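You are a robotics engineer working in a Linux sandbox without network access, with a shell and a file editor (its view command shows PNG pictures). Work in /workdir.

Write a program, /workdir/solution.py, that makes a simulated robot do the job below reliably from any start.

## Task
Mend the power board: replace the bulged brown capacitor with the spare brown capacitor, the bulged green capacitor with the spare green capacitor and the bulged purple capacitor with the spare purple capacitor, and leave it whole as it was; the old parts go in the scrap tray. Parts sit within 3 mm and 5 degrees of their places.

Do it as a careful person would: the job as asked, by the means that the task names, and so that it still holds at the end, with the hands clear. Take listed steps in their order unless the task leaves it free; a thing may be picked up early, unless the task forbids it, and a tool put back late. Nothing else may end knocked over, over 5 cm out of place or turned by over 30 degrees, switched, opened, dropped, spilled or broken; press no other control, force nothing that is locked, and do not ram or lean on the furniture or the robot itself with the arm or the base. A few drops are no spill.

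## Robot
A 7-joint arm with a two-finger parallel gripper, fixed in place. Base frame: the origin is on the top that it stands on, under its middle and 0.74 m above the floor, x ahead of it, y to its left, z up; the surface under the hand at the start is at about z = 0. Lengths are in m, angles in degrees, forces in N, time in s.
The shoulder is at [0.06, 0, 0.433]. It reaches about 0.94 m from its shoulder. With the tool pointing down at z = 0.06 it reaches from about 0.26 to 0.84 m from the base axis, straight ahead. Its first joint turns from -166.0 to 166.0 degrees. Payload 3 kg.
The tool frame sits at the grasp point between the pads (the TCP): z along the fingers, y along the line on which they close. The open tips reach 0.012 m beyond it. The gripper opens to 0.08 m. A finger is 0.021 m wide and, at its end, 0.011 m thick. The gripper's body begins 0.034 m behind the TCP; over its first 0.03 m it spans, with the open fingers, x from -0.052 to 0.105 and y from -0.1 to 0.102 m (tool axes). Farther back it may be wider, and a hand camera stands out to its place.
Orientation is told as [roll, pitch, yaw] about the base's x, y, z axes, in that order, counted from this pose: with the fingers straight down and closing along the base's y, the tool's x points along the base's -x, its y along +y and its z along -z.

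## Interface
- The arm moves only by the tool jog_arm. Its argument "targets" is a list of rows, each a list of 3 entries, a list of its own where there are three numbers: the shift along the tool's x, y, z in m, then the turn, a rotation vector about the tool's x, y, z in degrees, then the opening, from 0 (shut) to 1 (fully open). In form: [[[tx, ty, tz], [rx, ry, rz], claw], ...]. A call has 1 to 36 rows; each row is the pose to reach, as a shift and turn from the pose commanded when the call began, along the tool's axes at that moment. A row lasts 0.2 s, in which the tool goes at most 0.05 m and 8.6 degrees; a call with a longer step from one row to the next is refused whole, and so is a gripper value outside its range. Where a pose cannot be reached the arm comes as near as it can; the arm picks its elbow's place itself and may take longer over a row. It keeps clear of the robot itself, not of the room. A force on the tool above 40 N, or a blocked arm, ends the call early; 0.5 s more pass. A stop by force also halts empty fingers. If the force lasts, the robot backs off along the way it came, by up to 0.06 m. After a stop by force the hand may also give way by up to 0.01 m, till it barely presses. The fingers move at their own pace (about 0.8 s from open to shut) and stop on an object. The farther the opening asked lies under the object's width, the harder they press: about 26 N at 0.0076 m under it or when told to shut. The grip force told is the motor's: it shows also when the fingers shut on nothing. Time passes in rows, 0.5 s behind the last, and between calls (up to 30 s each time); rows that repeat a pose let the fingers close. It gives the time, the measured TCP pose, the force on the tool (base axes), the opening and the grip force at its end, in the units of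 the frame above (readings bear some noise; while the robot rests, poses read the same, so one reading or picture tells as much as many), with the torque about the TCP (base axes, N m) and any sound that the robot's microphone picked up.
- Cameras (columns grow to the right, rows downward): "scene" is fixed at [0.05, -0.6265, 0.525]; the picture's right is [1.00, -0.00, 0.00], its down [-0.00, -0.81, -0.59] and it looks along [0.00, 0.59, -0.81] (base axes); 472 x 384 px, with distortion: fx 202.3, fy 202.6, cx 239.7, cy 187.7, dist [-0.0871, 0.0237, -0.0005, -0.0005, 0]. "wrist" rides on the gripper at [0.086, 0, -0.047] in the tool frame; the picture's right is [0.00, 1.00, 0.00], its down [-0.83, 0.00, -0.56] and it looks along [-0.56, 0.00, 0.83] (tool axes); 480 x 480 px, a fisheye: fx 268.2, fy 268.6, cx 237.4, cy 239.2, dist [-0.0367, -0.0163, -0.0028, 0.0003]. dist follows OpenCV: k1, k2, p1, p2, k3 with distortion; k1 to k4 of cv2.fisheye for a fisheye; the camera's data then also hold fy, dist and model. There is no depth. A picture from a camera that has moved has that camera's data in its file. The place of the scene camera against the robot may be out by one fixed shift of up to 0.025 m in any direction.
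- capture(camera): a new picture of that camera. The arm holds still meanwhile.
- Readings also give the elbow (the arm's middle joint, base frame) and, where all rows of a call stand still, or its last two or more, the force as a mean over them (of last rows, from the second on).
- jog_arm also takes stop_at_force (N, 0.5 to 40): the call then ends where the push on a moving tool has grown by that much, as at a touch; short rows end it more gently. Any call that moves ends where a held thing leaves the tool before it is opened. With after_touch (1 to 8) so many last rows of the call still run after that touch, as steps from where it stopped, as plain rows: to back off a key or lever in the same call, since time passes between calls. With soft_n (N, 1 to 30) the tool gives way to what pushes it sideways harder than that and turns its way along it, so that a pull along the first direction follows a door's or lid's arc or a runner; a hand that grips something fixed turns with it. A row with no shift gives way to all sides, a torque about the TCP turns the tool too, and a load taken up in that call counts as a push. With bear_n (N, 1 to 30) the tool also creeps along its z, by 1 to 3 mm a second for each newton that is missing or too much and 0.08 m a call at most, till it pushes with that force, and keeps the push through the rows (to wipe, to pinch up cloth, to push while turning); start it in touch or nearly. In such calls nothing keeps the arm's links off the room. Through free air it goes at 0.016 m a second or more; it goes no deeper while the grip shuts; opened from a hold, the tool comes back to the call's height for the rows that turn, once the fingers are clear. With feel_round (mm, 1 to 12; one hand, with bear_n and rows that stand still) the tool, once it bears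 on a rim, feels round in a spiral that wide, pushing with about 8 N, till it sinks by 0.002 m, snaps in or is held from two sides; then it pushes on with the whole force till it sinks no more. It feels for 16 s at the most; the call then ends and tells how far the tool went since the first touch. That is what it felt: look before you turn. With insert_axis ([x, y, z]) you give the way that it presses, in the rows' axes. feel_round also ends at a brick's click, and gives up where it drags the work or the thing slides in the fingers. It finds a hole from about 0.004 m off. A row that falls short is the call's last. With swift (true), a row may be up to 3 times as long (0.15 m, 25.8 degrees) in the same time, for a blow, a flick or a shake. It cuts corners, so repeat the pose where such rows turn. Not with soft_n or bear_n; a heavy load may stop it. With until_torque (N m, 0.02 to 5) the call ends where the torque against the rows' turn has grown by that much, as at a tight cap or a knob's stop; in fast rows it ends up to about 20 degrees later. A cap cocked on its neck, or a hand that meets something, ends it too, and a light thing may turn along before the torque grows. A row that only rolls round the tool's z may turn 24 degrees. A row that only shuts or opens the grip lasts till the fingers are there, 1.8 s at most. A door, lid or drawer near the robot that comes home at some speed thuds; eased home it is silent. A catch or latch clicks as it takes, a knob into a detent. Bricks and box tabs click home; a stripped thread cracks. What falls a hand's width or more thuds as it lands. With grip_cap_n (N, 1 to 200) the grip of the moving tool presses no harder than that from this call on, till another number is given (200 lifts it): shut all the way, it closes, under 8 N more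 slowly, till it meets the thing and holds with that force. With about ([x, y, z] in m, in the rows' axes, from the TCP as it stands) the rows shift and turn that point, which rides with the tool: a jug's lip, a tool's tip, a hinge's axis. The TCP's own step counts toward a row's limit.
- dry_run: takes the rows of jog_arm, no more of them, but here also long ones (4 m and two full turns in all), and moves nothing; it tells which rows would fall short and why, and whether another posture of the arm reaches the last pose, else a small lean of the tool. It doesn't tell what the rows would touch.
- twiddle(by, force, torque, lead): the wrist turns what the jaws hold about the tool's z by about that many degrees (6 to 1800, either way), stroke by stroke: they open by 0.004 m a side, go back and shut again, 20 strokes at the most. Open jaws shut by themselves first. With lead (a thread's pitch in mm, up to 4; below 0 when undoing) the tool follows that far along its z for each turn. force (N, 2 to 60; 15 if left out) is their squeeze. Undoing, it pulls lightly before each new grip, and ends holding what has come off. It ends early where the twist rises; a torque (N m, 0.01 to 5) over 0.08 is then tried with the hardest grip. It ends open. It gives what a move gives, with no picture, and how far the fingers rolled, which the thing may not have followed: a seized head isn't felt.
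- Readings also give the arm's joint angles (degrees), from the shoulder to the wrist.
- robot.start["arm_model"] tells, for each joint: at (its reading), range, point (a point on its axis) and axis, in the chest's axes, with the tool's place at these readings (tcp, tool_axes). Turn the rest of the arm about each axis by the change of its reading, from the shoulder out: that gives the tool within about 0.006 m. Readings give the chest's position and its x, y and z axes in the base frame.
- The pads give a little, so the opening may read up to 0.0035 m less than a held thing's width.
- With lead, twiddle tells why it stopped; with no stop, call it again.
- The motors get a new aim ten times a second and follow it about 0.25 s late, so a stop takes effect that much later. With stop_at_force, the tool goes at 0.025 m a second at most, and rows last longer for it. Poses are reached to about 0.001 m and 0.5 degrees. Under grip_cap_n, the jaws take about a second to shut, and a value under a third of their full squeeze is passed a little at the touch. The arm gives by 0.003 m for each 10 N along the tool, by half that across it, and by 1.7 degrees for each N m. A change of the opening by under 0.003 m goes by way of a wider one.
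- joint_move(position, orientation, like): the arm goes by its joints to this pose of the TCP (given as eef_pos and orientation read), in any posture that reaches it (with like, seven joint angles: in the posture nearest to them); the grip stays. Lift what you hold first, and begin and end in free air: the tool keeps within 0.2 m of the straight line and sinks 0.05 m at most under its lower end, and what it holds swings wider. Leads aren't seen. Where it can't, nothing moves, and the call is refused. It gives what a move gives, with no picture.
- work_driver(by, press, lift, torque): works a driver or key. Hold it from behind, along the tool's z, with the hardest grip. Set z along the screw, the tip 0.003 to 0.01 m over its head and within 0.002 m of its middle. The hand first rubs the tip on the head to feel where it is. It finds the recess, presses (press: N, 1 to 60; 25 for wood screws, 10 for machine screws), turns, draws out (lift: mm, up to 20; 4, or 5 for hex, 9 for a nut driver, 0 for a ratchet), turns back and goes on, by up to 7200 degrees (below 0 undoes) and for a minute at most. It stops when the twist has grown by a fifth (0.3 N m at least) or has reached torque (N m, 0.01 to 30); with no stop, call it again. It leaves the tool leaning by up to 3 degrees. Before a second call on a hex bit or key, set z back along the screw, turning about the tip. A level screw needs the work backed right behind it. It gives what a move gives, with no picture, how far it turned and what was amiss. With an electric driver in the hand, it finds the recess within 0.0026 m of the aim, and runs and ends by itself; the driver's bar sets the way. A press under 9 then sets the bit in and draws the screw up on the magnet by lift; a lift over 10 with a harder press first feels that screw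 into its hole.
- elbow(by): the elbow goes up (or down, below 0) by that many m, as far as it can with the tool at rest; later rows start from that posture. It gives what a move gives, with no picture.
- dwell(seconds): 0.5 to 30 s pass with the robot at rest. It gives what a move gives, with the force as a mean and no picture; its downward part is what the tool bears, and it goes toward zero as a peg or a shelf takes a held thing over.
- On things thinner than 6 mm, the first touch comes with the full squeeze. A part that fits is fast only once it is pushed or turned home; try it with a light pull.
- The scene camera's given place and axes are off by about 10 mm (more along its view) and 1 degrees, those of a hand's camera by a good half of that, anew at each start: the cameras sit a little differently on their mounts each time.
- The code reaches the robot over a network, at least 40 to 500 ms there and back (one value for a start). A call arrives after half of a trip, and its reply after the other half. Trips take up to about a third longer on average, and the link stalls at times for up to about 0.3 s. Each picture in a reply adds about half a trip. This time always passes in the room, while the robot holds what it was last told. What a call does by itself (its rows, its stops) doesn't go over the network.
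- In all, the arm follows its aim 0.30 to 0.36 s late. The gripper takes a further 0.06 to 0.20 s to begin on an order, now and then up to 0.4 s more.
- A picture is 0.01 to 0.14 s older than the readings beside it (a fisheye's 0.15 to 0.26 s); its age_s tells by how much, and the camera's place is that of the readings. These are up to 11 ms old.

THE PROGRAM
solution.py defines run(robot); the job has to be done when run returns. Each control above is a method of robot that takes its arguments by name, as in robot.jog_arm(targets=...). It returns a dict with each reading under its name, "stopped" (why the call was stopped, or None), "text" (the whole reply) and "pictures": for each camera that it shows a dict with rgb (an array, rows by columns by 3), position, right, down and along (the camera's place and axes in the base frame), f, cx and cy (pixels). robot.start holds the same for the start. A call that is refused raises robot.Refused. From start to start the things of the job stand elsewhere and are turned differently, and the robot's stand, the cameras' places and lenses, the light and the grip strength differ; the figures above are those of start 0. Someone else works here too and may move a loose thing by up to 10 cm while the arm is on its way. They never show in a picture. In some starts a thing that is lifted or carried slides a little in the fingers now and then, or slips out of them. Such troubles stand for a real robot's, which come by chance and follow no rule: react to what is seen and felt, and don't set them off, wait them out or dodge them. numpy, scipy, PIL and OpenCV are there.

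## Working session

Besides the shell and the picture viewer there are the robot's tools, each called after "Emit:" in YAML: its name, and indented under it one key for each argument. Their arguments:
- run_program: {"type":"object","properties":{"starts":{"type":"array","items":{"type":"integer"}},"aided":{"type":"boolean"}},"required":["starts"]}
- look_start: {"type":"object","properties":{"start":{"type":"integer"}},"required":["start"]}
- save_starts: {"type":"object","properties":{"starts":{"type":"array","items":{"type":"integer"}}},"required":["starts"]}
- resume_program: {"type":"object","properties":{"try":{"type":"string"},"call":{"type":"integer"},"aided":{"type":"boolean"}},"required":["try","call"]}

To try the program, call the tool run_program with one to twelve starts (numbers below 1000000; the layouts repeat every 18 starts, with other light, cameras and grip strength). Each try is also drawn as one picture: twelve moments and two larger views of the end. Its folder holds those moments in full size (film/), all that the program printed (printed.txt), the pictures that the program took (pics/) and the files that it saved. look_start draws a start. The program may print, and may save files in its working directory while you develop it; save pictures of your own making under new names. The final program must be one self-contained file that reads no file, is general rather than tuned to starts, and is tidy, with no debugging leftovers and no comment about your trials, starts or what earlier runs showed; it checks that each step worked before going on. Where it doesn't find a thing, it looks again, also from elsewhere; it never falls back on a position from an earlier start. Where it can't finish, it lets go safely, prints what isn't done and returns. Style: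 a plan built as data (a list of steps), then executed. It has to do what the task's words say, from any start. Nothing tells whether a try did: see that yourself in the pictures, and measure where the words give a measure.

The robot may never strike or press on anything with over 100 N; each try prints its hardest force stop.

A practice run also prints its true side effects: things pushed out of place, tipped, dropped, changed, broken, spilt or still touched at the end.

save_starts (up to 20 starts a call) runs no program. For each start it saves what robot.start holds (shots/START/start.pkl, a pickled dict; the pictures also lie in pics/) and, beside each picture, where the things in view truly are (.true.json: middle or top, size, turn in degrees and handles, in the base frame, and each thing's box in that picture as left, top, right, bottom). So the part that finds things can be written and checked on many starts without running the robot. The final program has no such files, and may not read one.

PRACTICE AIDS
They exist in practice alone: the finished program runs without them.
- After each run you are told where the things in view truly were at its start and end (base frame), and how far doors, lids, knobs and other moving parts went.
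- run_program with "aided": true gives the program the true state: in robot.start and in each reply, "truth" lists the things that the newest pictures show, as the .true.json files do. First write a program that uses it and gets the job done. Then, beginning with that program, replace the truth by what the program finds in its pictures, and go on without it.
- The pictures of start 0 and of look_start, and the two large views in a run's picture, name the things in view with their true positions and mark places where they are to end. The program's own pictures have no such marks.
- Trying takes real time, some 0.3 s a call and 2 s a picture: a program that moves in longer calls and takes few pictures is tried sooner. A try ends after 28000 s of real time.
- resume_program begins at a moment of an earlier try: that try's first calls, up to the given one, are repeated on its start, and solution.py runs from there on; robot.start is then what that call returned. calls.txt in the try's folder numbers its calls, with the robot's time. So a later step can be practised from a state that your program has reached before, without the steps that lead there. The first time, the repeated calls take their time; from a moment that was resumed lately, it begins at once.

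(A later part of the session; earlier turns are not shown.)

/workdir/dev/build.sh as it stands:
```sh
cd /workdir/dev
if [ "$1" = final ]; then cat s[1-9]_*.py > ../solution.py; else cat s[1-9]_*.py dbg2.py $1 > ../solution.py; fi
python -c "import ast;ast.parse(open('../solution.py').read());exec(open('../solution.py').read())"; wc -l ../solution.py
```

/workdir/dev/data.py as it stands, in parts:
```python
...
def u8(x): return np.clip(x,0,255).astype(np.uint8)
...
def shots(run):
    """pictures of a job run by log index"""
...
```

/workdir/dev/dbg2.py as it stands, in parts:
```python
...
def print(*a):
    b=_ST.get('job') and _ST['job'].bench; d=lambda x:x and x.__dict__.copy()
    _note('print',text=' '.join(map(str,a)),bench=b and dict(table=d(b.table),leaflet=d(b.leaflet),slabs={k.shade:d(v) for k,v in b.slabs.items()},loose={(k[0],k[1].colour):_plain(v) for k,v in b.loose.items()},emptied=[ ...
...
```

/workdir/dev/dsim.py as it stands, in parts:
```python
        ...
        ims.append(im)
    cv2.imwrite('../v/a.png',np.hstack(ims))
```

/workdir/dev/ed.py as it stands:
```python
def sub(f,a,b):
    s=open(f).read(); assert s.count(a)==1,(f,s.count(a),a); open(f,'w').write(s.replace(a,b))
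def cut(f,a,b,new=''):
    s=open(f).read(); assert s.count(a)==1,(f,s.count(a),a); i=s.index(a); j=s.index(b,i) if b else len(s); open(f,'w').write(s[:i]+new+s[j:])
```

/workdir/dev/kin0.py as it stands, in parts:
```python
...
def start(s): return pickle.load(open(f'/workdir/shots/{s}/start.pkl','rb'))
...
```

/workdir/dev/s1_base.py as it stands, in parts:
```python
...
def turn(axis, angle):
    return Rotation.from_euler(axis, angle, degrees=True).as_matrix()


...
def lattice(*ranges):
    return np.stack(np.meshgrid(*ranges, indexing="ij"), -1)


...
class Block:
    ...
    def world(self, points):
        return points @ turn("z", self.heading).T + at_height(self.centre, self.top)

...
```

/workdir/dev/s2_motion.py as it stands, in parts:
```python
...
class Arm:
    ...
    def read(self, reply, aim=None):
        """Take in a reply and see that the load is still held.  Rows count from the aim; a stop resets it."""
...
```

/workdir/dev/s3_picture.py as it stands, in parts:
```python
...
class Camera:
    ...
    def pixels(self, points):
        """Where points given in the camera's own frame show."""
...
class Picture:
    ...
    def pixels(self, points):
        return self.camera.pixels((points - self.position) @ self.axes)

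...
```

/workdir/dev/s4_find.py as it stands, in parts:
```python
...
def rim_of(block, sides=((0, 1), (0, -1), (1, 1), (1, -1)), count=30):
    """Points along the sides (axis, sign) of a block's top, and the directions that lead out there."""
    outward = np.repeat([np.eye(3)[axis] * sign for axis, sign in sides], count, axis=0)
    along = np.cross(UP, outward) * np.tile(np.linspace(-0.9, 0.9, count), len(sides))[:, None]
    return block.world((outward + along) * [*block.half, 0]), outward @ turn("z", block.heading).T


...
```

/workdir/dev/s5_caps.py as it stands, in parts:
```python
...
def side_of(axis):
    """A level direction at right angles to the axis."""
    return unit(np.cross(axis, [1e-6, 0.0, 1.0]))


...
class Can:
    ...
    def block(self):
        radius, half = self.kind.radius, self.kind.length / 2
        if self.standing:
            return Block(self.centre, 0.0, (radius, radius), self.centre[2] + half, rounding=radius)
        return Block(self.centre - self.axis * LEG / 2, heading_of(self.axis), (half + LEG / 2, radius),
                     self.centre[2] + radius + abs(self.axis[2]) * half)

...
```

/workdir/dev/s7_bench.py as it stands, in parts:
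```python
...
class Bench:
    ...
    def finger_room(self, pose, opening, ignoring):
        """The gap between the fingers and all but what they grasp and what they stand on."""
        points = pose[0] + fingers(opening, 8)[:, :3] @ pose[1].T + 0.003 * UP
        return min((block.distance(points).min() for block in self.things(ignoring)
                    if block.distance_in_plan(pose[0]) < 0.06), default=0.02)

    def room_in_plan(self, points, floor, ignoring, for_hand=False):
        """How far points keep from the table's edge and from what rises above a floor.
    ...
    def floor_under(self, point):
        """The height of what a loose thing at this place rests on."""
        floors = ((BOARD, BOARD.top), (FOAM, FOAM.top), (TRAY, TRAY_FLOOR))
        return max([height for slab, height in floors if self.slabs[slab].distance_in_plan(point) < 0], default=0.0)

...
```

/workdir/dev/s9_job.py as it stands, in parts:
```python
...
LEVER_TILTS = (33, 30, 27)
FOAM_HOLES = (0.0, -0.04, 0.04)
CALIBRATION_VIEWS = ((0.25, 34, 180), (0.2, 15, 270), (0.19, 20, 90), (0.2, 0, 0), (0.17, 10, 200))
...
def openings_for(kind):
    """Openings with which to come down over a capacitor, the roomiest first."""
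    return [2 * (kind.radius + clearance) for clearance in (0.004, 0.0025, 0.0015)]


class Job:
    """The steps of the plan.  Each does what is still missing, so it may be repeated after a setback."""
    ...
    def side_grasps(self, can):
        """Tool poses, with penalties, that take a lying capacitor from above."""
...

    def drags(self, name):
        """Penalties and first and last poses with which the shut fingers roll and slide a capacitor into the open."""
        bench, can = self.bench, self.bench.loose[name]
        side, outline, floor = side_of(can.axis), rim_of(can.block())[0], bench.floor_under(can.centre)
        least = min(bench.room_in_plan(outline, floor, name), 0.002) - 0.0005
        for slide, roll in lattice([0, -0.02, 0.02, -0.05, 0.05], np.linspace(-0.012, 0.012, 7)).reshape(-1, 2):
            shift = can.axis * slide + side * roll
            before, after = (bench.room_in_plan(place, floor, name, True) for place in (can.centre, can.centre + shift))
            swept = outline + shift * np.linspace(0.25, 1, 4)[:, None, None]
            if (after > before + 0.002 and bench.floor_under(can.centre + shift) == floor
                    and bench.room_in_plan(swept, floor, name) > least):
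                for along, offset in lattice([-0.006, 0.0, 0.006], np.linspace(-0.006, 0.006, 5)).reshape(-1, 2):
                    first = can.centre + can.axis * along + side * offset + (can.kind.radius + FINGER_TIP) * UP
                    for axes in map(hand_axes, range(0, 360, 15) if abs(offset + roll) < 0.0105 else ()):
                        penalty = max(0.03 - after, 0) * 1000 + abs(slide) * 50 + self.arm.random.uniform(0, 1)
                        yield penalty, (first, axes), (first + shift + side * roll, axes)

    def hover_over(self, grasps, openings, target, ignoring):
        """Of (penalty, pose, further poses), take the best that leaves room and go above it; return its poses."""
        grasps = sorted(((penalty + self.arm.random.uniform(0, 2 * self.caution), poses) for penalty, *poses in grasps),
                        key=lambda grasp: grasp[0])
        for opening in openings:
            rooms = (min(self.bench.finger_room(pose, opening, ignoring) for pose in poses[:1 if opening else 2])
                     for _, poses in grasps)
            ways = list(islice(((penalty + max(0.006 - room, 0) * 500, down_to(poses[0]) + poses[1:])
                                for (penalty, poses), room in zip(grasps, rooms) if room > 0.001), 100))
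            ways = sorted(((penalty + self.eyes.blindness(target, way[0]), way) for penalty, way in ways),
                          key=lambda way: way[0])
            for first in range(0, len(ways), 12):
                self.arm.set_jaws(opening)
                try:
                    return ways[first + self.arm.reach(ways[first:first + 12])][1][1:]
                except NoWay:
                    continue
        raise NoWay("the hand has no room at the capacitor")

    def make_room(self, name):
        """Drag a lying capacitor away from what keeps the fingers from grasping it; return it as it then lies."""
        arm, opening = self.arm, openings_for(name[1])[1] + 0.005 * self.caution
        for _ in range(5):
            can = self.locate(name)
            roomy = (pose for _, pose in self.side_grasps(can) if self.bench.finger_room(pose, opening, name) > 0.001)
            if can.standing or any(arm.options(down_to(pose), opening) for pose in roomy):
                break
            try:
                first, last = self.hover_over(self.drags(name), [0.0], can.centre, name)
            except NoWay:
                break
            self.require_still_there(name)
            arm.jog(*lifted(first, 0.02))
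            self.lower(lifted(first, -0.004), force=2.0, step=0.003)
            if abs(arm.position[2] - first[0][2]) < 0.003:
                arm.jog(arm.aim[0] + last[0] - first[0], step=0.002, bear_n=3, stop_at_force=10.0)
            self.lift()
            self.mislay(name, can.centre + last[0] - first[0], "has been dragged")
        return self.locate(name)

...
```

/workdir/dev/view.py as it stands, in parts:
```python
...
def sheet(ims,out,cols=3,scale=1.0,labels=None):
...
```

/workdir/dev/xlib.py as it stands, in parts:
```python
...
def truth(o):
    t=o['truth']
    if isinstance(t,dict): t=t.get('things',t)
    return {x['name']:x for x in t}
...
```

View /workdir/v/a.png

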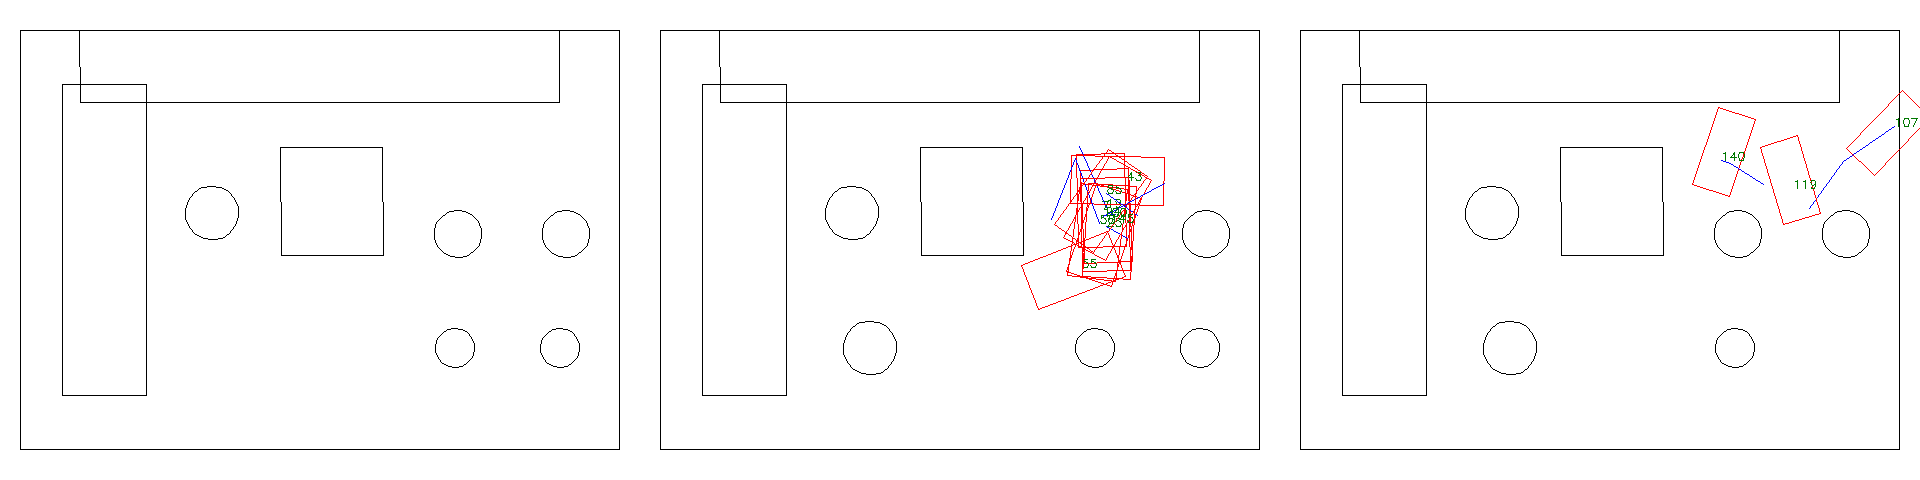

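```bash
cd /workdir/dev; cat > e1.py <<'EOF'
from ed import *
cut('s9_job.py','    def drags(','    def hover_over(','''    def crowding(self, can, name):
        """A penalty for too little room for fingers and palm at a lying capacitor."""
        bench, opening = self.bench, openings_for(can.kind)[1]
        fingers_room = max(bench.finger_room(pose, opening, name) for _, pose in islice(self.side_grasps(can), 5))
        hand_room = bench.room_in_plan(can.centre, bench.floor_under(can.centre), name, for_hand=True)
        return max(0.004 - fingers_room, 0) * 3000 + max(0.03 - hand_room, 0) * 500

    def drags(self, name):
        """Penalties and first and last poses with which the shut fingers slide, roll or turn a capacitor free."""
        bench, can = self.bench, self.bench.loose[name]
        side, floor = side_of(can.axis), bench.floor_under(can.centre)
        least = min(bench.room_in_plan(rim_of(can.block())[0], floor, name), 0.002) - 0.0005
        for slide, roll, twist in DRAGS:
            shift = can.axis * slide + side * roll
            stations = [Can(can.kind, can.centre + shift * share, turn("z", twist * share) @ can.axis)
                        for share in np.linspace(0.25, 1, 4)]
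            swept, end = np.array([rim_of(station.block())[0] for station in stations]), stations[-1]
            if bench.room_in_plan(swept, floor, name) > least and bench.floor_under(end.top) == floor:
                penalty, turning = self.crowding(end, name) + abs(slide) * 50 + abs(twist) / 30, turn("z", twist)
                for along, offset in lattice([-0.006, 0.0, 0.006], np.linspace(-0.006, 0.006, 5)).reshape(-1, 2):
                    touch = can.axis * along + side * offset + (can.kind.radius + FINGER_TIP) * UP
                    for axes in map(hand_axes, range(0, 360, 15) if abs(offset + roll) < 0.0105 else ()):
                        yield (penalty + self.arm.random.uniform(0, 1), (can.centre + touch, axes),
                               (end.centre + turning @ touch + side * roll, turning @ axes))

''')
sub('s9_job.py','''FOAM_HOLES = ''','''DRAGS = [  # how far a capacitor is slid lengthwise, and either rolled or turned
    (slide, roll, twist) for slide in (0, -0.01, 0.01, -0.025, 0.025, -0.05, 0.05)
    for roll in np.arange(-3, 4) * 0.004 for twist in (0, -25, 25, -50, 50)
    if (slide or roll or twist) and not (roll and twist)
]
FOAM_HOLES = ''')
sub('s9_job.py','''arm.jog(arm.aim[0] + last[0] - first[0], step=0.002, bear_n=3, stop_at_force=10.0)''','''arm.jog(arm.aim[0] + last[0] - first[0], last[1], step=0.002, bear_n=3, stop_at_force=10.0)''')
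EOF
python e1.py; time timeout 570 python dsim.py 450
```

```text
brown ok 150 of 150 drags [109  38   3] cpu/drag 0.69
green ok 149 of 150 drags [61 72 12  4] cpu/drag 0.76
purple ok 149 of 150 drags [114  31   3   1] cpu/drag 1.41
real	1m28.262s
user	2m53.180s
sys	0m0.198s
```

View /workdir/v/a.png

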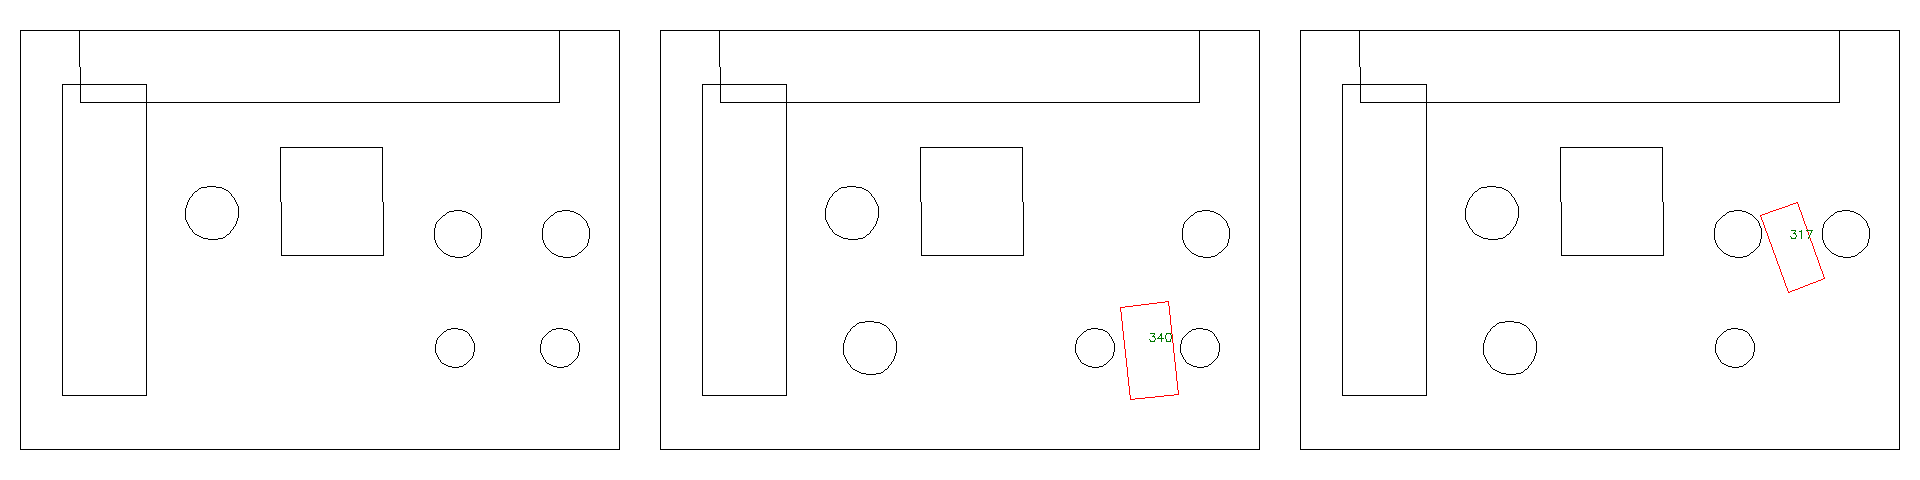

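```bash
cd /workdir/dev; cat > e1.py <<'EOF'
from ed import *
sub('s9_job.py','''            if bench.room_in_plan(swept, floor, name) > least and bench.floor_under(end.top) == floor:
''','''            floors = {bench.floor_under(point) for point in (end.top, 2 * end.centre - end.top)}
            if floors == {floor} and bench.room_in_plan(swept, floor, name) > least:
''')
EOF
python e1.py; cat > x7.py <<'EOF'
# dev: let the spare fall over the board
_rip=Job.require_in_place; _D7={}
def _require(self,slab,picture):
    arm=self.arm
    if 'rng' not in _D7: _D7['rng']=np.random.default_rng(int(np.asarray(self.robot.start['pictures']['wrist']['rgb'],int).sum()))
    if slab is BOARD and self.held and self.held[0]==SPARE and _D7.get(self.held,0)<(2 if self.held[1] is GREEN else 1):
        _D7[self.held]=_D7.get(self.held,0)+1; r=_D7['rng']
        to=(self.bench.slabs[BOARD].world(np.zeros(3))-arm.position)*[0.15,0.15,0]
        arm.jog(arm.aim[0]+to+[r.uniform(-.012,.012),r.uniform(-.012,.012),r.uniform(0.0,0.015)]); print('DROP',self.held[1].colour)
        z=[[0,0,0],[0,0,0]]; self.robot.jog_arm(targets=[z+[0.36]]); self.robot.dwell(seconds=0.5)
        arm.read(self.robot.jog_arm(targets=[z+[0.0]]),arm.aim)
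    return _rip(self,slab,picture)
Job.require_in_place=_require
EOF
sh build.sh x7.py; awk 'length>120{print FILENAME": "FNR}' s[1-9]_*.py
```

```text
2081 ../solution.py
```

Emit:
run_program:
  starts: [3010,3011,3018,3019,3020,3021,3022,3023]
  aided: true

```text
start 3010: the program ran to its end; ended at 1295 s after 1078 calls; force stops 0; side effects: none; picture: runs/054_start3010/film.png
truly, at the start (base frame, m): dead power board middle [0.304, -0.046, 0.031], turned 8.0 degrees; spare brown capacitor middle [0.464, 0.087, 0.009], turned -92.0 degrees; spare green capacitor middle [0.538, -0.181, 0.008], turned -151.0 degrees; spare purple capacitor middle [0.458, -0.186, 0.006], turned 157.0 degrees; bulged brown capacitor middle [0.279, -0.085, 0.045], turned 8.0 degrees; bulged green capacitor middle [0.349, -0.038, 0.041], turned 8.0 degrees; bulged purple capacitor middle [0.388, -0.071, 0.039], turned 8.0 degrees; scrap top [0.569, 0.054, 0.004], turned -1.0 degrees; spares tray middle [0.603, -0.078, 0.007], turned 4.0 degrees
truly, at the end (base frame, m): dead power board middle [0.304, -0.046, 0.031], turned 8.0 degrees; spare brown capacitor middle [0.279, -0.085, 0.043], turned 8.0 degrees; spare green capacitor middle [0.35, -0.038, 0.04], turned 8.0 degrees; spare purple capacitor middle [0.387, -0.071, 0.038], turned 7.0 degrees; bulged brown capacitor middle [0.537, 0.067, 0.013], turned -151.0 degrees; scrap top [0.566, 0.055, 0.004], turned -1.0 degrees; scrap tray middle [0.566, 0.055, 0.014], turned -1.0 degrees; spares tray middle [0.603, -0.078, 0.007], turned 4.0 degrees; repair leaflet middle [0.478, 0.262, 0.133], turned 8.0 degrees; orange plug middle [0.216, 0.228, 0.009], turned 0.0 degrees; red plug middle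 [0.181, 0.228, 0.009], turned 0.0 degrees; purple plug middle [0.146, 0.228, 0.009], turned 0.0 degrees; pink plug middle [0.111, 0.228, 0.009], turned 0.0 degrees
12 of 12 cpu 120 MB 311 ['DROP brown', 'the fingers are empty', 'the spare brown capacitor has slipped out of the fingers', 'DROP green', 'the fingers are empty', 'the spare green capacitor has slipped out of the fingers', 'DROP green', 'the fingers are empty', 'the spare green capacitor has slipped out of the fingers', 'DROP purple', 'the fingers are empty', 'the spare purple capacitor has slipped out of the fingers', 'the sound top of the spare purple capacitor does not show in the fingers', 'the spare purple capacitor does not show from its sides']

start 3011: the program ran to its end; ended at 1197 s after 981 calls; force stops 0; side effects: none; picture: runs/054_start3011/film.png
truly, at the start (base frame, m): dead power board middle [0.297, 0.108, 0.031], turned -24.0 degrees; spare brown capacitor middle [0.459, -0.021, 0.009], turned -19.0 degrees; spare green capacitor middle [0.724, 0.064, 0.008], turned 37.0 degrees; spare purple capacitor middle [0.422, -0.048, 0.006], turned -91.0 degrees; bulged brown capacitor middle [0.255, 0.087, 0.045], turned -24.0 degrees; bulged green capacitor middle [0.34, 0.091, 0.041], turned -24.0 degrees; bulged purple capacitor middle [0.356, 0.043, 0.039], turned -24.0 degrees; scrap top [0.589, 0.175, 0.004], turned -9.0 degrees; repair leaflet middle [0.476, 0.38, 0.133], turned 5.0 degrees; orange plug middle [0.216, 0.328, 0.009], turned 0.0 degrees; orange lead middle [0.216, 0.441, 0.006]; red plug middle [0.181, 0.328, 0.009], turned 0.0 degrees; red lead middle [0.181, 0.441, 0.006]; purple plug middle [0.146, 0.328, 0.009], turned 0.0 degrees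; purple lead middle [0.146, 0.441, 0.006]; pink plug middle [0.111, 0.328, 0.009], turned 0.0 degrees
truly, at the end (base frame, m): dead power board middle [0.297, 0.108, 0.031], turned -23.0 degrees; spare brown capacitor middle [0.255, 0.087, 0.043], turned -23.0 degrees; spare green capacitor middle [0.34, 0.091, 0.04], turned -23.0 degrees; spare purple capacitor middle [0.356, 0.043, 0.038], turned -23.0 degrees; bulged brown capacitor middle [0.597, 0.16, 0.013], turned 120.0 degrees; bulged green capacitor middle [0.561, 0.215, 0.012], turned 120.0 degrees; bulged purple capacitor middle [0.556, 0.172, 0.01], turned -25.0 degrees; scrap top [0.589, 0.175, 0.004], turned -9.0 degrees; spares tray middle [0.561, 0.011, 0.007], turned 5.0 degrees; scrap tray middle [0.589, 0.175, 0.014], turned -9.0 degrees; repair leaflet middle [0.476, 0.38, 0.133], turned 5.0 degrees; orange plug middle [0.216, 0.328, 0.009], turned 0.0 degrees; red plug middle [0.181, 0.328, 0.009], turned 0.0 degrees; purple plug middle [0.146, 0.328, 0.009], turned 0.0 degrees; pink plug middle [0.111, 0.328, 0.009], turned 0.0 degrees; white plug middle [0.076, 0.328, 0.009], turned 0.0 degrees
12 of 12 cpu 107 MB 312 ['DROP brown', 'the fingers are empty', 'the spare brown capacitor has slipped out of the fingers', 'the spare brown capacitor is no longer where it was', 'DROP green', 'the fingers are empty', 'the spare green capacitor has slipped out of the fingers', 'DROP green', 'the fingers are empty', 'the spare green capacitor has slipped out of the fingers', 'DROP purple', 'the fingers are empty', 'the spare purple capacitor has slipped out of the fingers']

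start 3018: the program ran to its end; ended at 1469 s after 1150 calls; force stops 0; side effects: none; picture: runs/054_start3018/film.png
truly, at the start (base frame, m): dead power board middle [0.276, -0.156, 0.031], turned -77.0 degrees; spare brown capacitor middle [0.419, -0.527, 0.009], turned 133.0 degrees; spare green capacitor middle [0.382, -0.328, 0.023], turned -107.0 degrees; spare purple capacitor middle [0.43, -0.353, 0.006], turned -4.0 degrees; bulged brown capacitor middle [0.234, -0.135, 0.045], turned -77.0 degrees; bulged green capacitor middle [0.289, -0.2, 0.041], turned -77.0 degrees; bulged purple capacitor middle [0.259, -0.242, 0.039], turned -77.0 degrees; scrap top [0.517, -0.274, 0.004], turned -32.0 degrees; spares tray middle [0.395, -0.39, 0.007], turned -45.0 degrees; scrap tray middle [0.517, -0.274, 0.014], turned -32.0 degrees; repair leaflet middle [0.618, -0.059, 0.133], turned -53.0 degrees; dust blower middle [0.741, -0.298, 0.059], turned 135.0 degrees
truly, at the end (base frame, m): dead power board middle [0.276, -0.156, 0.031], turned -77.0 degrees; spare brown capacitor middle [0.234, -0.135, 0.043], turned -77.0 degrees; spare green capacitor middle [0.289, -0.2, 0.04], turned -77.0 degrees; spare purple capacitor middle [0.259, -0.242, 0.038], turned -77.0 degrees; bulged brown capacitor middle [0.502, -0.271, 0.013], turned 74.0 degrees; bulged green capacitor middle [0.571, -0.261, 0.012], turned 77.0 degrees; scrap top [0.517, -0.274, 0.004], turned -32.0 degrees; spares tray middle [0.398, -0.387, 0.007], turned -46.0 degrees; scrap tray middle [0.517, -0.274, 0.014], turned -32.0 degrees; orange plug middle [0.385, 0.079, 0.009], turned -45.0 degrees; red plug middle [0.36, 0.104, 0.009], turned -45.0 degrees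; repair leaflet middle [0.618, -0.059, 0.133], turned -53.0 degrees; purple plug middle [0.335, 0.129, 0.009], turned -45.0 degrees; pink plug middle [0.31, 0.153, 0.009], turned -45.0 degrees; white plug middle [0.286, 0.178, 0.009], turned -45.0 degrees; orange lead middle [0.465, 0.159, 0.006]
12 of 12 cpu 131 MB 321 ['DROP brown', 'the fingers are empty', 'the spare brown capacitor has slipped out of the fingers', 'the spare brown capacitor is no longer where it was', 'the spare green capacitor does not come out of the foam', 'DROP green', 'the fingers are empty', 'the spare green capacitor has slipped out of the fingers', 'DROP green', 'the fingers are empty', 'the spare green capacitor has slipped out of the fingers', 'the spare green capacitor could not be grasped', 'the spare purple capacitor is no longer where it was', 'DROP purple', 'the fingers are empty', 'the spare purple capacitor has slipped out of the fingers', 'the spare purple capacitor is no longer where it was']

start 3019: the program ran to its end; ended at 1190 s after 942 calls; force stops 0; side effects: none; picture: runs/054_start3019/film.png
truly, at the start (base frame, m): dead power board middle [0.279, 0.171, 0.031], turned 20.0 degrees; spare brown capacitor middle [0.568, 0.404, 0.009], turned -145.0 degrees; spare green capacitor middle [0.568, 0.312, 0.008], turned -129.0 degrees; spare purple capacitor middle [0.618, 0.353, 0.007], turned -176.0 degrees; bulged brown capacitor middle [0.263, 0.127, 0.045], turned 20.0 degrees; bulged green capacitor middle [0.321, 0.189, 0.041], turned 20.0 degrees; bulged purple capacitor middle [0.366, 0.165, 0.039], turned 20.0 degrees; scrap top [0.42, 0.42, 0.004], turned 46.0 degrees; spares tray middle [0.484, 0.293, 0.007], turned 55.0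 degrees; scrap tray middle [0.42, 0.42, 0.014], turned 46.0 degrees
truly, at the end (base frame, m): dead power board middle [0.279, 0.171, 0.031], turned 20.0 degrees; spare brown capacitor middle [0.263, 0.127, 0.043], turned 20.0 degrees; spare green capacitor middle [0.321, 0.189, 0.04], turned 20.0 degrees; spare purple capacitor middle [0.366, 0.165, 0.038], turned 20.0 degrees; bulged brown capacitor middle [0.434, 0.417, 0.013], turned -105.0 degrees; bulged green capacitor middle [0.372, 0.409, 0.012], turned -61.0 degrees; bulged purple capacitor middle [0.399, 0.377, 0.01], turned 153.0 degrees; scrap top [0.42, 0.42, 0.004], turned 46.0 degrees; spares tray middle [0.484, 0.293, 0.007], turned 55.0 degrees; scrap tray middle [0.42, 0.42, 0.014], turned 46.0 degrees; repair leaflet middle [0.172, 0.492, 0.133], turned 44.0 degrees; orange plug middle [0.027, 0.279, 0.009], turned 45.0 degrees; red plug middle [0.002, 0.254, 0.009], turned 45.0 degrees; purple plug middle [-0.023, 0.229, 0.009], turned 45.0 degrees; pink plug middle [-0.047, 0.204, 0.009], turned 45.0 degrees; white plug middle [-0.072, 0.18, 0.009], turned 45.0 degrees
12 of 12 cpu 118 MB 311 ['DROP brown', 'the fingers are empty', 'the spare brown capacitor has slipped out of the fingers', 'DROP green', 'the fingers are empty', 'the spare green capacitor has slipped out of the fingers', 'DROP green', 'the fingers are empty', 'the spare green capacitor has slipped out of the fingers', 'the spare green capacitor is no longer where it was', 'DROP purple', 'the fingers are empty', 'the spare purple capacitor has slipped out of the fingers']

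start 3020: the program ran to its end; ended at 1160 s after 909 calls; force stops 0; side effects: none; picture: runs/054_start3020/film.png
truly, at the start (base frame, m): dead power board middle [0.3, -0.01, 0.031], turned -3.0 degrees; spare brown capacitor middle [0.462, -0.148, 0.009], turned -51.0 degrees; spare green capacitor middle [0.474, -0.013, 0.008], turned 94.0 degrees; spare purple capacitor middle [0.538, -0.186, 0.006], turned 48.0 degrees; bulged brown capacitor middle [0.268, -0.044, 0.045], turned -3.0 degrees; bulged green capacitor middle [0.346, -0.011, 0.041], turned -3.0 degrees; bulged purple capacitor middle [0.378, -0.05, 0.039], turned -3.0 degrees; scrap top [0.598, 0.04, 0.004], turned -4.0 degrees; spares tray middle [0.555, -0.097, 0.007], turned 0.0 degrees; scrap tray middle [0.598, 0.04, 0.014], turned -4.0 degrees
truly, at the end (base frame, m): dead power board middle [0.3, -0.01, 0.031], turned -3.0 degrees; spare brown capacitor middle [0.268, -0.044, 0.043], turned -3.0 degrees; spare green capacitor middle [0.289, -0.189, 0.016], turned -169.0 degrees; spare purple capacitor middle [0.538, -0.186, 0.006], turned 48.0 degrees; bulged brown capacitor middle [0.607, 0.055, 0.013], turned -150.0 degrees; bulged green capacitor middle [0.543, 0.03, 0.012], turned -22.0 degrees; bulged purple capacitor middle [0.378, -0.05, 0.039], turned -3.0 degrees; scrap top [0.598, 0.04, 0.004], turned -4.0 degrees; spares tray middle [0.554, -0.098, 0.007], turned 0.0 degrees; scrap tray middle [0.598, 0.04, 0.014], turned -4.0 degrees; orange plug middle [0.216, 0.228, 0.009], turned 0.0 degrees
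8 of 12 cpu 116 MB 299 ['the spare brown capacitor is no longer where it was', 'DROP brown', 'the fingers are empty', 'the spare brown capacitor has slipped out of the fingers', 'the fingers are empty', 'the spare green capacitor has slipped out of the fingers', 'DROP green', 'the fingers are empty', 'the spare green capacitor has slipped out of the fingers', 'DROP green', 'the fingers are empty', 'the spare green capacitor has slipped out of the fingers', 'the spare green capacitor could not be grasped', 'the spare green capacitor could not be grasped', 'the fingers are empty', 'the spare green capacitor has slipped out of the fingers', 'the spare green capacitor does not show from its sides', 'the spare green capacitor is no longer where it was', 'Not done: seat the spare green capacitor; put the bulged purple capacitor in the scrap tray; seat the spare purple capacitor; check the mended board']

start 3021: the program ran to its end; ended at 1006 s after 902 calls; force stops 0; side effects: none; picture: runs/054_start3021/film.png
truly, at the start (base frame, m): dead power board middle [0.314, -0.056, 0.031], turned -25.0 degrees; spare brown capacitor middle [0.734, -0.166, 0.009], turned -108.0 degrees; spare green capacitor middle [0.709, -0.091, 0.008], turned 107.0 degrees; spare purple capacitor middle [0.691, -0.048, 0.006], turned 95.0 degrees; bulged brown capacitor middle [0.271, -0.076, 0.045], turned -25.0 degrees; bulged green capacitor middle [0.356, -0.074, 0.041], turned -25.0 degrees; bulged purple capacitor middle [0.371, -0.123, 0.039], turned -25.0 degrees; scrap top [0.604, 0.064, 0.004], turned 21.0 degrees; spares tray middle [0.611, -0.095, 0.007], turned 14.0 degrees; scrap tray middle [0.604, 0.064, 0.014], turned 21.0 degrees
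truly, at the end (base frame, m): dead power board middle [0.314, -0.056, 0.031], turned -25.0 degrees; spare brown capacitor middle [0.271, -0.077, 0.043], turned -25.0 degrees; spare green capacitor middle [0.357, -0.074, 0.04], turned -25.0 degrees; spare purple capacitor middle [0.371, -0.123, 0.038], turned -25.0 degrees; scrap top [0.604, 0.064, 0.004], turned 21.0 degrees; spares tray middle [0.609, -0.094, 0.007], turned 14.0 degrees; scrap tray middle [0.604, 0.064, 0.014], turned 21.0 degrees; orange plug middle [0.216, 0.228, 0.009], turned 0.0 degrees; repair leaflet middle [0.483, 0.292, 0.133], turned -5.0 degrees; red plug middle [0.181, 0.228, 0.009], turned 0.0 degrees; purple plug middle [0.146, 0.228, 0.009], turned 0.0 degrees; pink plug middle [0.111, 0.228, 0.009], turned 0.0 degrees
12 of 12 cpu 96 MB 303 ['DROP brown', 'the fingers are empty', 'the spare brown capacitor has slipped out of the fingers', 'DROP green', 'the fingers are empty', 'the spare green capacitor has slipped out of the fingers', 'DROP green', 'the fingers are empty', 'the spare green capacitor has slipped out of the fingers', 'DROP purple', 'the fingers are empty', 'the spare purple capacitor has slipped out of the fingers']

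start 3022: the program ran to its end; ended at 1235 s after 1006 calls; force stops 0; side effects: none; picture: runs/054_start3022/film.png
truly, at the start (base frame, m): dead power board middle [0.32, 0.073, 0.031], turned 26.0 degrees; spare brown capacitor middle [0.586, -0.065, 0.009], turned 69.0 degrees; spare green capacitor middle [0.644, -0.08, 0.008], turned 179.0 degrees; spare purple capacitor middle [0.665, 0.044, 0.006], turned 85.0 degrees; bulged brown capacitor middle [0.309, 0.027, 0.045], turned 26.0 degrees; bulged green capacitor middle [0.36, 0.095, 0.041], turned 26.0 degrees; bulged purple capacitor middle [0.407, 0.076, 0.039], turned 26.0 degrees; scrap top [0.583, 0.174, 0.004], turned 13.0 degrees; repair leaflet middle [0.475, 0.384, 0.133], turned 6.0 degrees; scrap tray middle [0.583, 0.174, 0.014], turned 13.0 degrees; spares tray middle [0.558, 0.023, 0.007], turned -1.0 degrees; dust blower middle [0.735, 0.313, 0.059], turned 180.0 degrees; orange plug middle [0.216, 0.328, 0.009], turned 0.0 degrees; dusting brush middle [0.73, 0.383, 0.065], turned 180.0 degrees
truly, at the end (base frame, m): dead power board middle [0.32, 0.073, 0.031], turned 26.0 degrees; spare brown capacitor middle [0.309, 0.027, 0.043], turned 26.0 degrees; spare green capacitor middle [0.36, 0.095, 0.04], turned 26.0 degrees; spare purple capacitor middle [0.408, 0.076, 0.038], turned 26.0 degrees; bulged brown capacitor middle [0.57, 0.192, 0.013], turned 30.0 degrees; bulged green capacitor middle [0.625, 0.158, 0.012], turned -150.0 degrees; bulged purple capacitor middle [0.538, 0.16, 0.01], turned 61.0 degrees; scrap top [0.583, 0.174, 0.004], turned 13.0 degrees; spares tray middle [0.558, 0.023, 0.007], turned -1.0 degrees; scrap tray middle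 [0.583, 0.174, 0.014], turned 13.0 degrees; repair leaflet middle [0.475, 0.384, 0.133], turned 6.0 degrees; orange plug middle [0.216, 0.328, 0.009], turned 0.0 degrees; red plug middle [0.181, 0.328, 0.009], turned 0.0 degrees; purple plug middle [0.146, 0.328, 0.009], turned 0.0 degrees; pink plug middle [0.111, 0.328, 0.009], turned 0.0 degrees; white plug middle [0.076, 0.328, 0.009], turned 0.0 degrees
12 of 12 cpu 121 MB 315 ['the spare brown capacitor is no longer where it was', 'DROP brown', 'the fingers are empty', 'the spare brown capacitor has slipped out of the fingers', 'DROP green', 'the fingers are empty', 'the spare green capacitor has slipped out of the fingers', 'DROP green', 'the fingers are empty', 'the spare green capacitor has slipped out of the fingers', 'DROP purple', 'the fingers are empty', 'the spare purple capacitor has slipped out of the fingers', 'the spare purple capacitor is no longer where it was']

start 3023: the program ran to its end; ended at 1529 s after 1111 calls; force stops 0; side effects: none; picture: runs/054_start3023/film.png
truly, at the start (base frame, m): dead power board middle [0.212, -0.204, 0.031], turned -79.0 degrees; spare brown capacitor middle [0.391, -0.57, 0.009], turned -104.0 degrees; spare green capacitor middle [0.253, -0.388, 0.008], turned 74.0 degrees; spare purple capacitor middle [0.284, -0.499, 0.006], turned 77.0 degrees; bulged brown capacitor middle [0.171, -0.181, 0.045], turned -79.0 degrees; bulged green capacitor middle [0.223, -0.248, 0.041], turned -79.0 degrees; bulged purple capacitor middle [0.192, -0.289, 0.039], turned -79.0 degrees; scrap top [0.464, -0.371, 0.004], turned -41.0 degrees; repair leaflet middle [0.557, -0.123, 0.133], turned -40.0 degrees; scrap tray middle [0.464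, -0.371, 0.014], turned -41.0 degrees; spares tray middle [0.35, -0.45, 0.007], turned -46.0 degrees; dust blower middle [0.67, -0.369, 0.059], turned 135.0 degrees; dusting brush middle [0.716, -0.316, 0.065], turned 135.0 degrees; orange plug middle [0.314, 0.008, 0.009], turned -45.0 degrees; red plug middle [0.289, 0.033, 0.009], turned -45.0 degrees
truly, at the end (base frame, m): dead power board middle [0.212, -0.204, 0.031], turned -79.0 degrees; spare brown capacitor middle [0.171, -0.181, 0.043], turned -79.0 degrees; spare green capacitor middle [0.223, -0.249, 0.04], turned -79.0 degrees; spare purple capacitor middle [0.192, -0.289, 0.038], turned -79.0 degrees; bulged brown capacitor middle [0.442, -0.393, 0.013], turned -96.0 degrees; bulged green capacitor middle [0.481, -0.391, 0.012], turned 119.0 degrees; bulged purple capacitor middle [0.447, -0.347, 0.01], turned -158.0 degrees; scrap top [0.464, -0.371, 0.004], turned -41.0 degrees; spares tray middle [0.35, -0.45, 0.007], turned -46.0 degrees; scrap tray middle [0.464, -0.371, 0.014], turned -41.0 degrees; orange plug middle [0.314, 0.008, 0.009], turned -45.0 degrees; red plug middle [0.289, 0.033, 0.009], turned -45.0 degrees; repair leaflet middle [0.557, -0.123, 0.133], turned -40.0 degrees; purple plug middle [0.264, 0.058, 0.009], turned -45.0 degrees; pink plug middle [0.24, 0.083, 0.009], turned -45.0 degrees; white plug middle [0.215, 0.107, 0.009], turned -45.0 degrees
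12 of 12 cpu 143 MB 325 ['DROP brown', 'the fingers are empty', 'the spare brown capacitor has slipped out of the fingers', 'DROP green', 'the fingers are empty', 'the spare green capacitor has slipped out of the fingers', 'DROP green', 'the fingers are empty', 'the spare green capacitor has slipped out of the fingers', 'DROP purple', 'the fingers are empty', 'the spare purple capacitor has slipped out of the fingers']
```

```bash
cd /workdir/dev; python chk.py 054 | cut -c1-250; python tr.py 054_start3020/ -q | grep -v "dry:\|REFUSED\|fit_rim\|track\|== take_spare\|== pick_up\|== recover" | awk '/DROP green/{c++} c>=2' | cut -c1-170 | head -90
```

```text
054_start3010 OK  1065:bulged gr moved 30
054_start3011 OK 
054_start3018 OK {'spares tray': 13} 546:spare pur moved 37 640:spare gre slid [-1.  0.  2.]
054_start3019 OK  251:spare bro slid [-1.  0.  2.] 496:spare gre slid [-2.  0. -1.] 509:spare gre slid [0. 0. 2.]
054_start3020 ['spare green', 'spare purple', 'old purple']  104:spare bro moved 91 651:spare gre moved 40 1204:LOST
054_start3021 OK 
054_start3022 OK  183:spare bro moved 75 582:spare gre slid [ 0. -0.  3.]
054_start3023 OK  1424:spare pur moved 23
1049 >>> DROP green
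1053 >>> the fingers are empty
1055 >>> the spare green capacitor has slipped out of the fingers
1059 == inspect ((spare green) [343.9  -1.1 106.7])
1069     fit_can (can(green [345.9  23.1  39.2] 81) 0.817)
1071 == drags ((spare green))
1079     fit_can (can(green [346.2  23.   39.2] 80) 0.847)
1084 == inspect ((spare green) [340.9 -23.6  39.2])
1097     fit_can (can(green [341.2 -13.1  39.5] 112) 0.838)
1099 == drags ((spare green))
1106     fit_can (can(green [341.4 -13.   39.5] 117) 0.834)
1111 == inspect ((spare green) [344.  -12.6  39.5])
1122     fit_can (can(green [339.4 -13.8  40. ] 127) 0.848)
1132     fit_can (can(green [337.4  -9.5  40. ] 117) 0.445)
1135 >>> the spare green capacitor could not be grasped
1141 == inspect ((spare green) [339.4 -13.8  40. ])
1153     fit_can (can(green [339.6 -13.8  40.4] 127) 0.847)
1163     fit_can (can(green [337.3  -9.8  40.4] 119) 0.475)
1166 >>> the spare green capacitor could not be grasped
1172 == inspect ((spare green) [339.6 -13.8  40.4])
1185     fit_can (can(green [339.5 -13.6  40. ] 128) 0.852)
1193     fit_can (can(green [339.1 -13.8  40. ] 128) 0.844)
1198 == stand_spare_up (green)
1199 == lay_at_edge ()
1205 >>> the fingers are empty
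1207 >>> the spare green capacitor has slipped out of the fingers
1209   c842 t1075 jog_a  [ 290.  -175.2   58.2] [  0   0 -90] F [ 0.7 -0.1  0.1] op0.0  stopped in row 1: the held thing left the tool; the commanded pose is 
1212 == inspect ((spare green) [ 289.9 -175.5   58. ])
1224     fit_can (can(green [ 307.2 -118.7    4.7] 87) 0.617)
1232     fit_can (can(green [ 306.5 -115.6    4.7] -91) 0.943)
1237 == stand_spare_up (green)
1238 == lay_at_edge ()
1249 == take_by_top ((spare green))
1250 == find_stripe ((spare green))
1263     fit_can (can(green [ 289.2 -189.5   13.7] -13) 0.501)
1264 >>> the spare green capacitor does not show from its sides
1270 == inspect ((spare green) [ 290.1 -181.2    8. ])
1281     fit_can (can(green [ 292.7 -189.     6.2] 3) 0.485)
1290     fit_can (can(green [ 281.  -189.4    6.2] -177) 0.739)
1291 >>> the spare green capacitor is no longer where it was
1295 == put_down ()
1297 >>> Not done: seat the spare green capacitor; put the bulged purple capacitor in the scrap tray; seat the spare purple capacitor; check the mended board
```

```bash
cd /workdir/dev; python tr.py 054_start3020/ 1076 1135 | grep -v "dry:\|REFUSED" | cut -c1-190;  python tr.py 054_start3020/ 1190 1265 | grep -v "dry:\|REFUSED" | cut -c1-190; python - <<'EOF'
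from data import *
G=shots('054_start3020/'); ids=[i for i in G.ids if 1075<i<1135 or 1190<i<1266]; print(ids); ims=[]
for i in ids:
    p=G[i]; t=p.truth.get('spare green capacitor'); 
    if not t: continue
    print(i,np.array(t['centre'])*1000,t['yaw'],t.get('tilt'))
    x,y=p.pixels(np.array(t['centre'])).astype(int); ims.append(cv2.resize(np.pad(u8(p.rgb),((70,70),(70,70),(0,0)))[y:y+140,x:x+140],None,fx=2,fy=2,interpolation=cv2.INTER_CUBIC)); cv2.putText(ims[-1],str(i),(3,15),0,0.5,(255,255,255),1)
sheet(ims,'../v/a.png',cols=6)
EOF
```

```text
1078   capture
1079     fit_can (can(green [346.2  23.   39.2] 80) 0.847)
1080   c743 t931 jog_a  [352.   16.4  79.9] [ 0  0 60] F [-0.2  0.2 -0.3] op0.0  
1081   c744 t934 jog_a {'stop_at_force': 2.0} [351.3  16.2  57.9] [ 0  0 60] F [0.5 0.7 1.8] op0.0  stopped in row 9: the force on the tool changed by as much as was aske
1082   c745 t939 jog_a {'bear_n': 3, 'stop_at_force': 10.0} [345.5 -30.9  60.2] [ 0  0 85] F [-0.3  0.3  4.5] op0.0  
1083   c746 t941 jog_a  [346.5 -32.7 102.9] [ 0  0 85] F [ 0.7  0.2 -0.2] op0.0  
1084 == inspect ((spare green) [340.9 -23.6  39.2])
1086   c748 t944 joint  [382.8  23.3 108.4] [ 9 -8 75] F [ 0.3 -0.3 -0.3] op0.0  
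1087   c749 t946 joint  [381.2  49.9 125.9] [19  1 66] F [0.3 0.3 0.7] op0.0  
1088   c750 t948 joint  [368.2  39.3 119.2] [18 20 59] F [0.6 0.4 0.3] op0.0  
1089   c751 t950 joint  [372.7  10.2 117.3] [ 0 34 45] F [ 0.  -0.7 -0.4] op0.0  
1091   capture
1093   c755 t954 joint  [412.6 -11.6 106.8] [-2 22 89] F [0.5 0.1 0.1] op0.0  
1094   c756 t956 joint  [334.5  -3.1 110.5] [  0   5 135] F [-0.1 -0.1 -1.2] op0.0  
1096   capture
1097     fit_can (can(green [341.2 -13.1  39.5] 112) 0.838)
1099 == drags ((spare green))
1100   c759 t960 jog_a  [334.3  -3.  110.8] [  0   5 135] F [-0.6  0.2 -0.2] op0.0  
1102   c761 t963 joint  [341.  -19.8 104.7] [  0   0 150] F [ 0.1 -0.5 -0.2] op0.0  
1105   capture
1106     fit_can (can(green [341.4 -13.   39.5] 117) 0.834)
1107   c765 t966 jog_a  [341.6 -18.3  80.5] [  0   0 150] F [-0.8  0.3 -0.4] op0.0  
1108   c766 t969 jog_a {'stop_at_force': 2.0} [341.  -20.   57.9] [  0   0 150] F [ 0.8 -0.1  0.1] op0.0  stopped in row 9: the force on the tool changed by as much as was aske
1109   c767 t971 jog_a {'bear_n': 3, 'stop_at_force': 10.0} [344.5 -19.3  57.7] [  0   0 175] F [ 0.5 -0.3  2.9] op0.0  
1110   c768 t972 jog_a  [344.3 -17.9 100.7] [  0   0 175] F [ 0.3 -0.3  0.7] op0.0  
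1111 == inspect ((spare green) [344.  -12.6  39.5])
1113   c770 t975 joint  [442.8   0.3  99.3] [  0  20 110] F [-0.7 -0.2  0.6] op0.0  
1114   c771 t977 joint  [376.1  20.8 117.9] [ 0 34 45] F [ 0.5 -0.1 -0.1] op0.0  
1116   capture
1118   c775 t982 joint  [420.7  -3.  107. ] [-5 22 88] F [-0.3  0.7 -0.1] op0.0  
1119   c776 t984 joint  [331.6  -2.1 110.3] [  0   5 135] F [ 0.   0.4 -0.1] op0.0  
1121   capture
1122     fit_can (can(green [339.4 -13.8  40. ] 127) 0.848)
1124   c779 t987 jog_a  [331.8  -2.1 110.2] [  0   5 135] F [ 0.5  0.3 -0.6] op24.2  
1126   c781 t990 joint  [336.7  -5.2 104.1] [   3    2 -168] F [ 0.1 -0.2 -0.2] op24.2  
1127   c782 t993 joint  [339.4 -10.   97.5] [   2    0 -110] F [0.5 0.1 0.9] op24.2  
1128   c783 t995 joint  [342.  -17.1  90.1] [  0   0 -53] F [-0.9 -0.2 -0.4] op24.2  
1131   capture
1132     fit_can (can(green [337.4  -9.5  40. ] 117) 0.445)
1133   c787 t998 jog_a  [339.2 -13.   74.8] [  0   0 -63] F [0.  0.4 0.1] op24.2  
1134   c788 t999 jog_a {'stop_at_force': 4.0} [338.9 -12.1  66. ] [  0   0 -63] F [0.5 0.1 1.2] op24.2  stopped in row 4: the force on the tool changed by as much as was aske
1135 >>> the spare green capacitor could not be grasped
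1192   capture
1193     fit_can (can(green [339.1 -13.8  40. ] 128) 0.844)
1194   c832 t1058 jog_a  [342.  -17.6  74.9] [  0   0 128] F [ 0.9 -0.2  0.3] op24.0  
1195   c833 t1060 jog_a {'stop_at_force': 4.0} [341.8 -17.6  45.1] [  0   0 128] F [-0.7 -0.1  0.6] op24.0  
1196   c834 t1062 jog_a  [341.9 -17.6  45. ] [  0   0 128] F [-0.2  0.  -0.7] op14.4  
1197   c835 t1064 jog_a  [341.1 -16.9  89.7] [  0   0 128] F [-0.1 -0.7  1.3] op14.4  
1198 == stand_spare_up (green)
1199 == lay_at_edge ()
1201   c837 t1067 joint  [343.  -58.3  96. ] [  0   0 164] F [-0.3  0.2 -0.5] op14.4  
1202   c838 t1069 joint  [ 337.1 -101.3  104.6] [   0    0 -161] F [-0.3 -0.1  0.3] op14.4  
1203   c839 t1071 joint  [ 311.7 -141.5   80.7] [  -1   -1 -125] F [-0.1  0.4  0.1] op14.4  
1204   c840 t1073 joint  [ 289.9 -175.5   58. ] [  0   0 -90] F [0.3 0.3 0.1] op0.0  
1205 >>> the fingers are empty
1206 == recover ()
1207 >>> the spare green capacitor has slipped out of the fingers
1209   c842 t1075 jog_a  [ 290.  -175.2   58.2] [  0   0 -90] F [ 0.7 -0.1  0.1] op0.0  stopped in row 1: the held thing left the tool; the commanded pose is 
1210 == take_spare (green)
1211 == pick_up ((spare green))
1212 == inspect ((spare green) [ 289.9 -175.5   58. ])
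1214   c844 t1078 joint  [ 367.5 -206.9   58.6] [ 14  -1 180] F [ 0.4 -0.2 -0.5] op0.0  
1215   c845 t1080 joint  [ 369.5 -224.1   70.1] [18 18 92] F [ 0.1  1.  -0.7] op0.0  
1216   c846 t1082 joint  [ 335.9 -174.5   87.7] [ 0 34  0] F [-0.3  0.4  0.4] op0.0  
1218   capture
1220   c850 t1086 joint  [ 353.9 -184.8   75.9] [-3 22 44] F [-0.4 -0.4 -0.3] op0.0  
1221   c851 t1089 joint  [ 306.8 -108.5   80.8] [ 0  5 90] F [-0.1 -0.5  0. ] op0.0  
1223   capture
1224     fit_can (can(green [ 307.2 -118.7    4.7] 87) 0.617)
1226   c854 t1092 jog_a  [ 306.9 -108.8   80.8] [ 0  5 90] F [0.  1.1 0.2] op23.9  
1228   c856 t1094 joint  [ 307.  -118.5   59.5] [ 0  0 87] F [0.2 0.8 0.3] op23.9  
1231   capture
1232     fit_can (can(green [ 306.5 -115.6    4.7] -91) 0.943)
1233   c860 t1097 jog_a  [ 306.2 -116.1   44.8] [ 0  0 89] F [ 0.4 -0.6  0.4] op23.9  
1234   c861 t1099 jog_a {'stop_at_force': 4.0} [ 307.1 -115.7   15.1] [ 0  0 89] F [-0.5 -0.2  0.5] op23.9  
1235   c862 t1100 jog_a  [ 307.1 -115.6   15. ] [ 0  0 89] F [ 0.9 -0.2 -0.3] op15.0  
1236   c863 t1103 jog_a  [ 307.  -115.5   59.6] [ 0  0 89] F [-0.7 -0.1 -0.4] op15.0  
1237 == stand_spare_up (green)
1238 == lay_at_edge ()
1240   c865 t1105 joint  [ 289.8 -179.6   63.6] [ 0  0 90] F [-0.3 -0.4  0.1] op15.0  
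1243   capture
1244     track_edge [ 0.  -1.3 -0. ]
1245   c869 t1108 jog_a  [ 289.6 -182.3   38. ] [ 0  0 90] F [ 0.3 -0.1 -0.4] op15.0  
1246   c870 t1110 jog_a {'stop_at_force': 3.0} [ 289.3 -180.6   17.2] [ 0  0 90] F [-0.3 -0.3 -0.5] op15.0  
1247   c871 t1111 jog_a  [ 289.3 -180.5   17.1] [ 0  0 90] F [-0.1  0.4  0.1] op23.6  
1248   c872 t1113 jog_a  [ 289.3 -181.3   61.7] [ 0  0 90] F [-0.1 -0.1 -0.3] op23.6  
1249 == take_by_top ((spare green))
1250 == find_stripe ((spare green))
1252   c874 t1115 joint  [ 274.5 -177.2   87.5] [ -1 -10  58] F [-1.1  0.1  0.7] op23.6  
1253   c875 t1117 joint  [ 271.7 -188.1   79.7] [  0 -20  25] F [-0.3 -0.3 -0.2] op23.6  
1255   capture
1257   c879 t1121 joint  [ 293.8 -194.3   64.5] [-2 -8 58] F [-0.6  0.7 -0.6] op23.6  
1258   c880 t1124 joint  [ 300.8 -205.1   55.9] [ 5 -4 91] F [-0.5 -0.6  0.4] op23.6  
1259   c881 t1126 joint  [ 302.1 -206.7   62.2] [ 10 -11 123] F [-0.5  0.7  0.6] op23.6  
1260   c882 t1128 joint  [ 307.3 -190.7   79.3] [  0 -20 155] F [-0.5  0.3  1. ] op23.6  
1262   capture
1263     fit_can (can(green [ 289.2 -189.5   13.7] -13) 0.501)
1264 >>> the spare green capacitor does not show from its sides
1265 == recover ()
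[1078, 1091, 1096, 1105, 1116, 1121, 1131, 1192, 1218, 1223, 1231, 1243, 1255, 1262]
1078 [346.  20.  38.] -7.0 90
1091 [342. -15.  38.] 20.0 90
1096 [342. -15.  38.] 20.0 90
1105 [342. -15.  38.] 20.0 90
1116 [341. -16.  38.] 35.0 90
1121 [341. -16.  38.] 35.0 90
1131 [341. -16.  38.] 35.0 90
1192 [341. -16.  38.] 35.0 90
1218 [ 307. -124.   16.] -170.0 180
1223 [ 307. -124.   16.] -170.0 180
1231 [ 307. -124.   16.] -170.0 180
1243 [ 290. -188.   64.] -168.0 180
1255 [ 289. -189.   16.] -169.0 180
1262 [ 289. -189.   16.] -169.0 180
```

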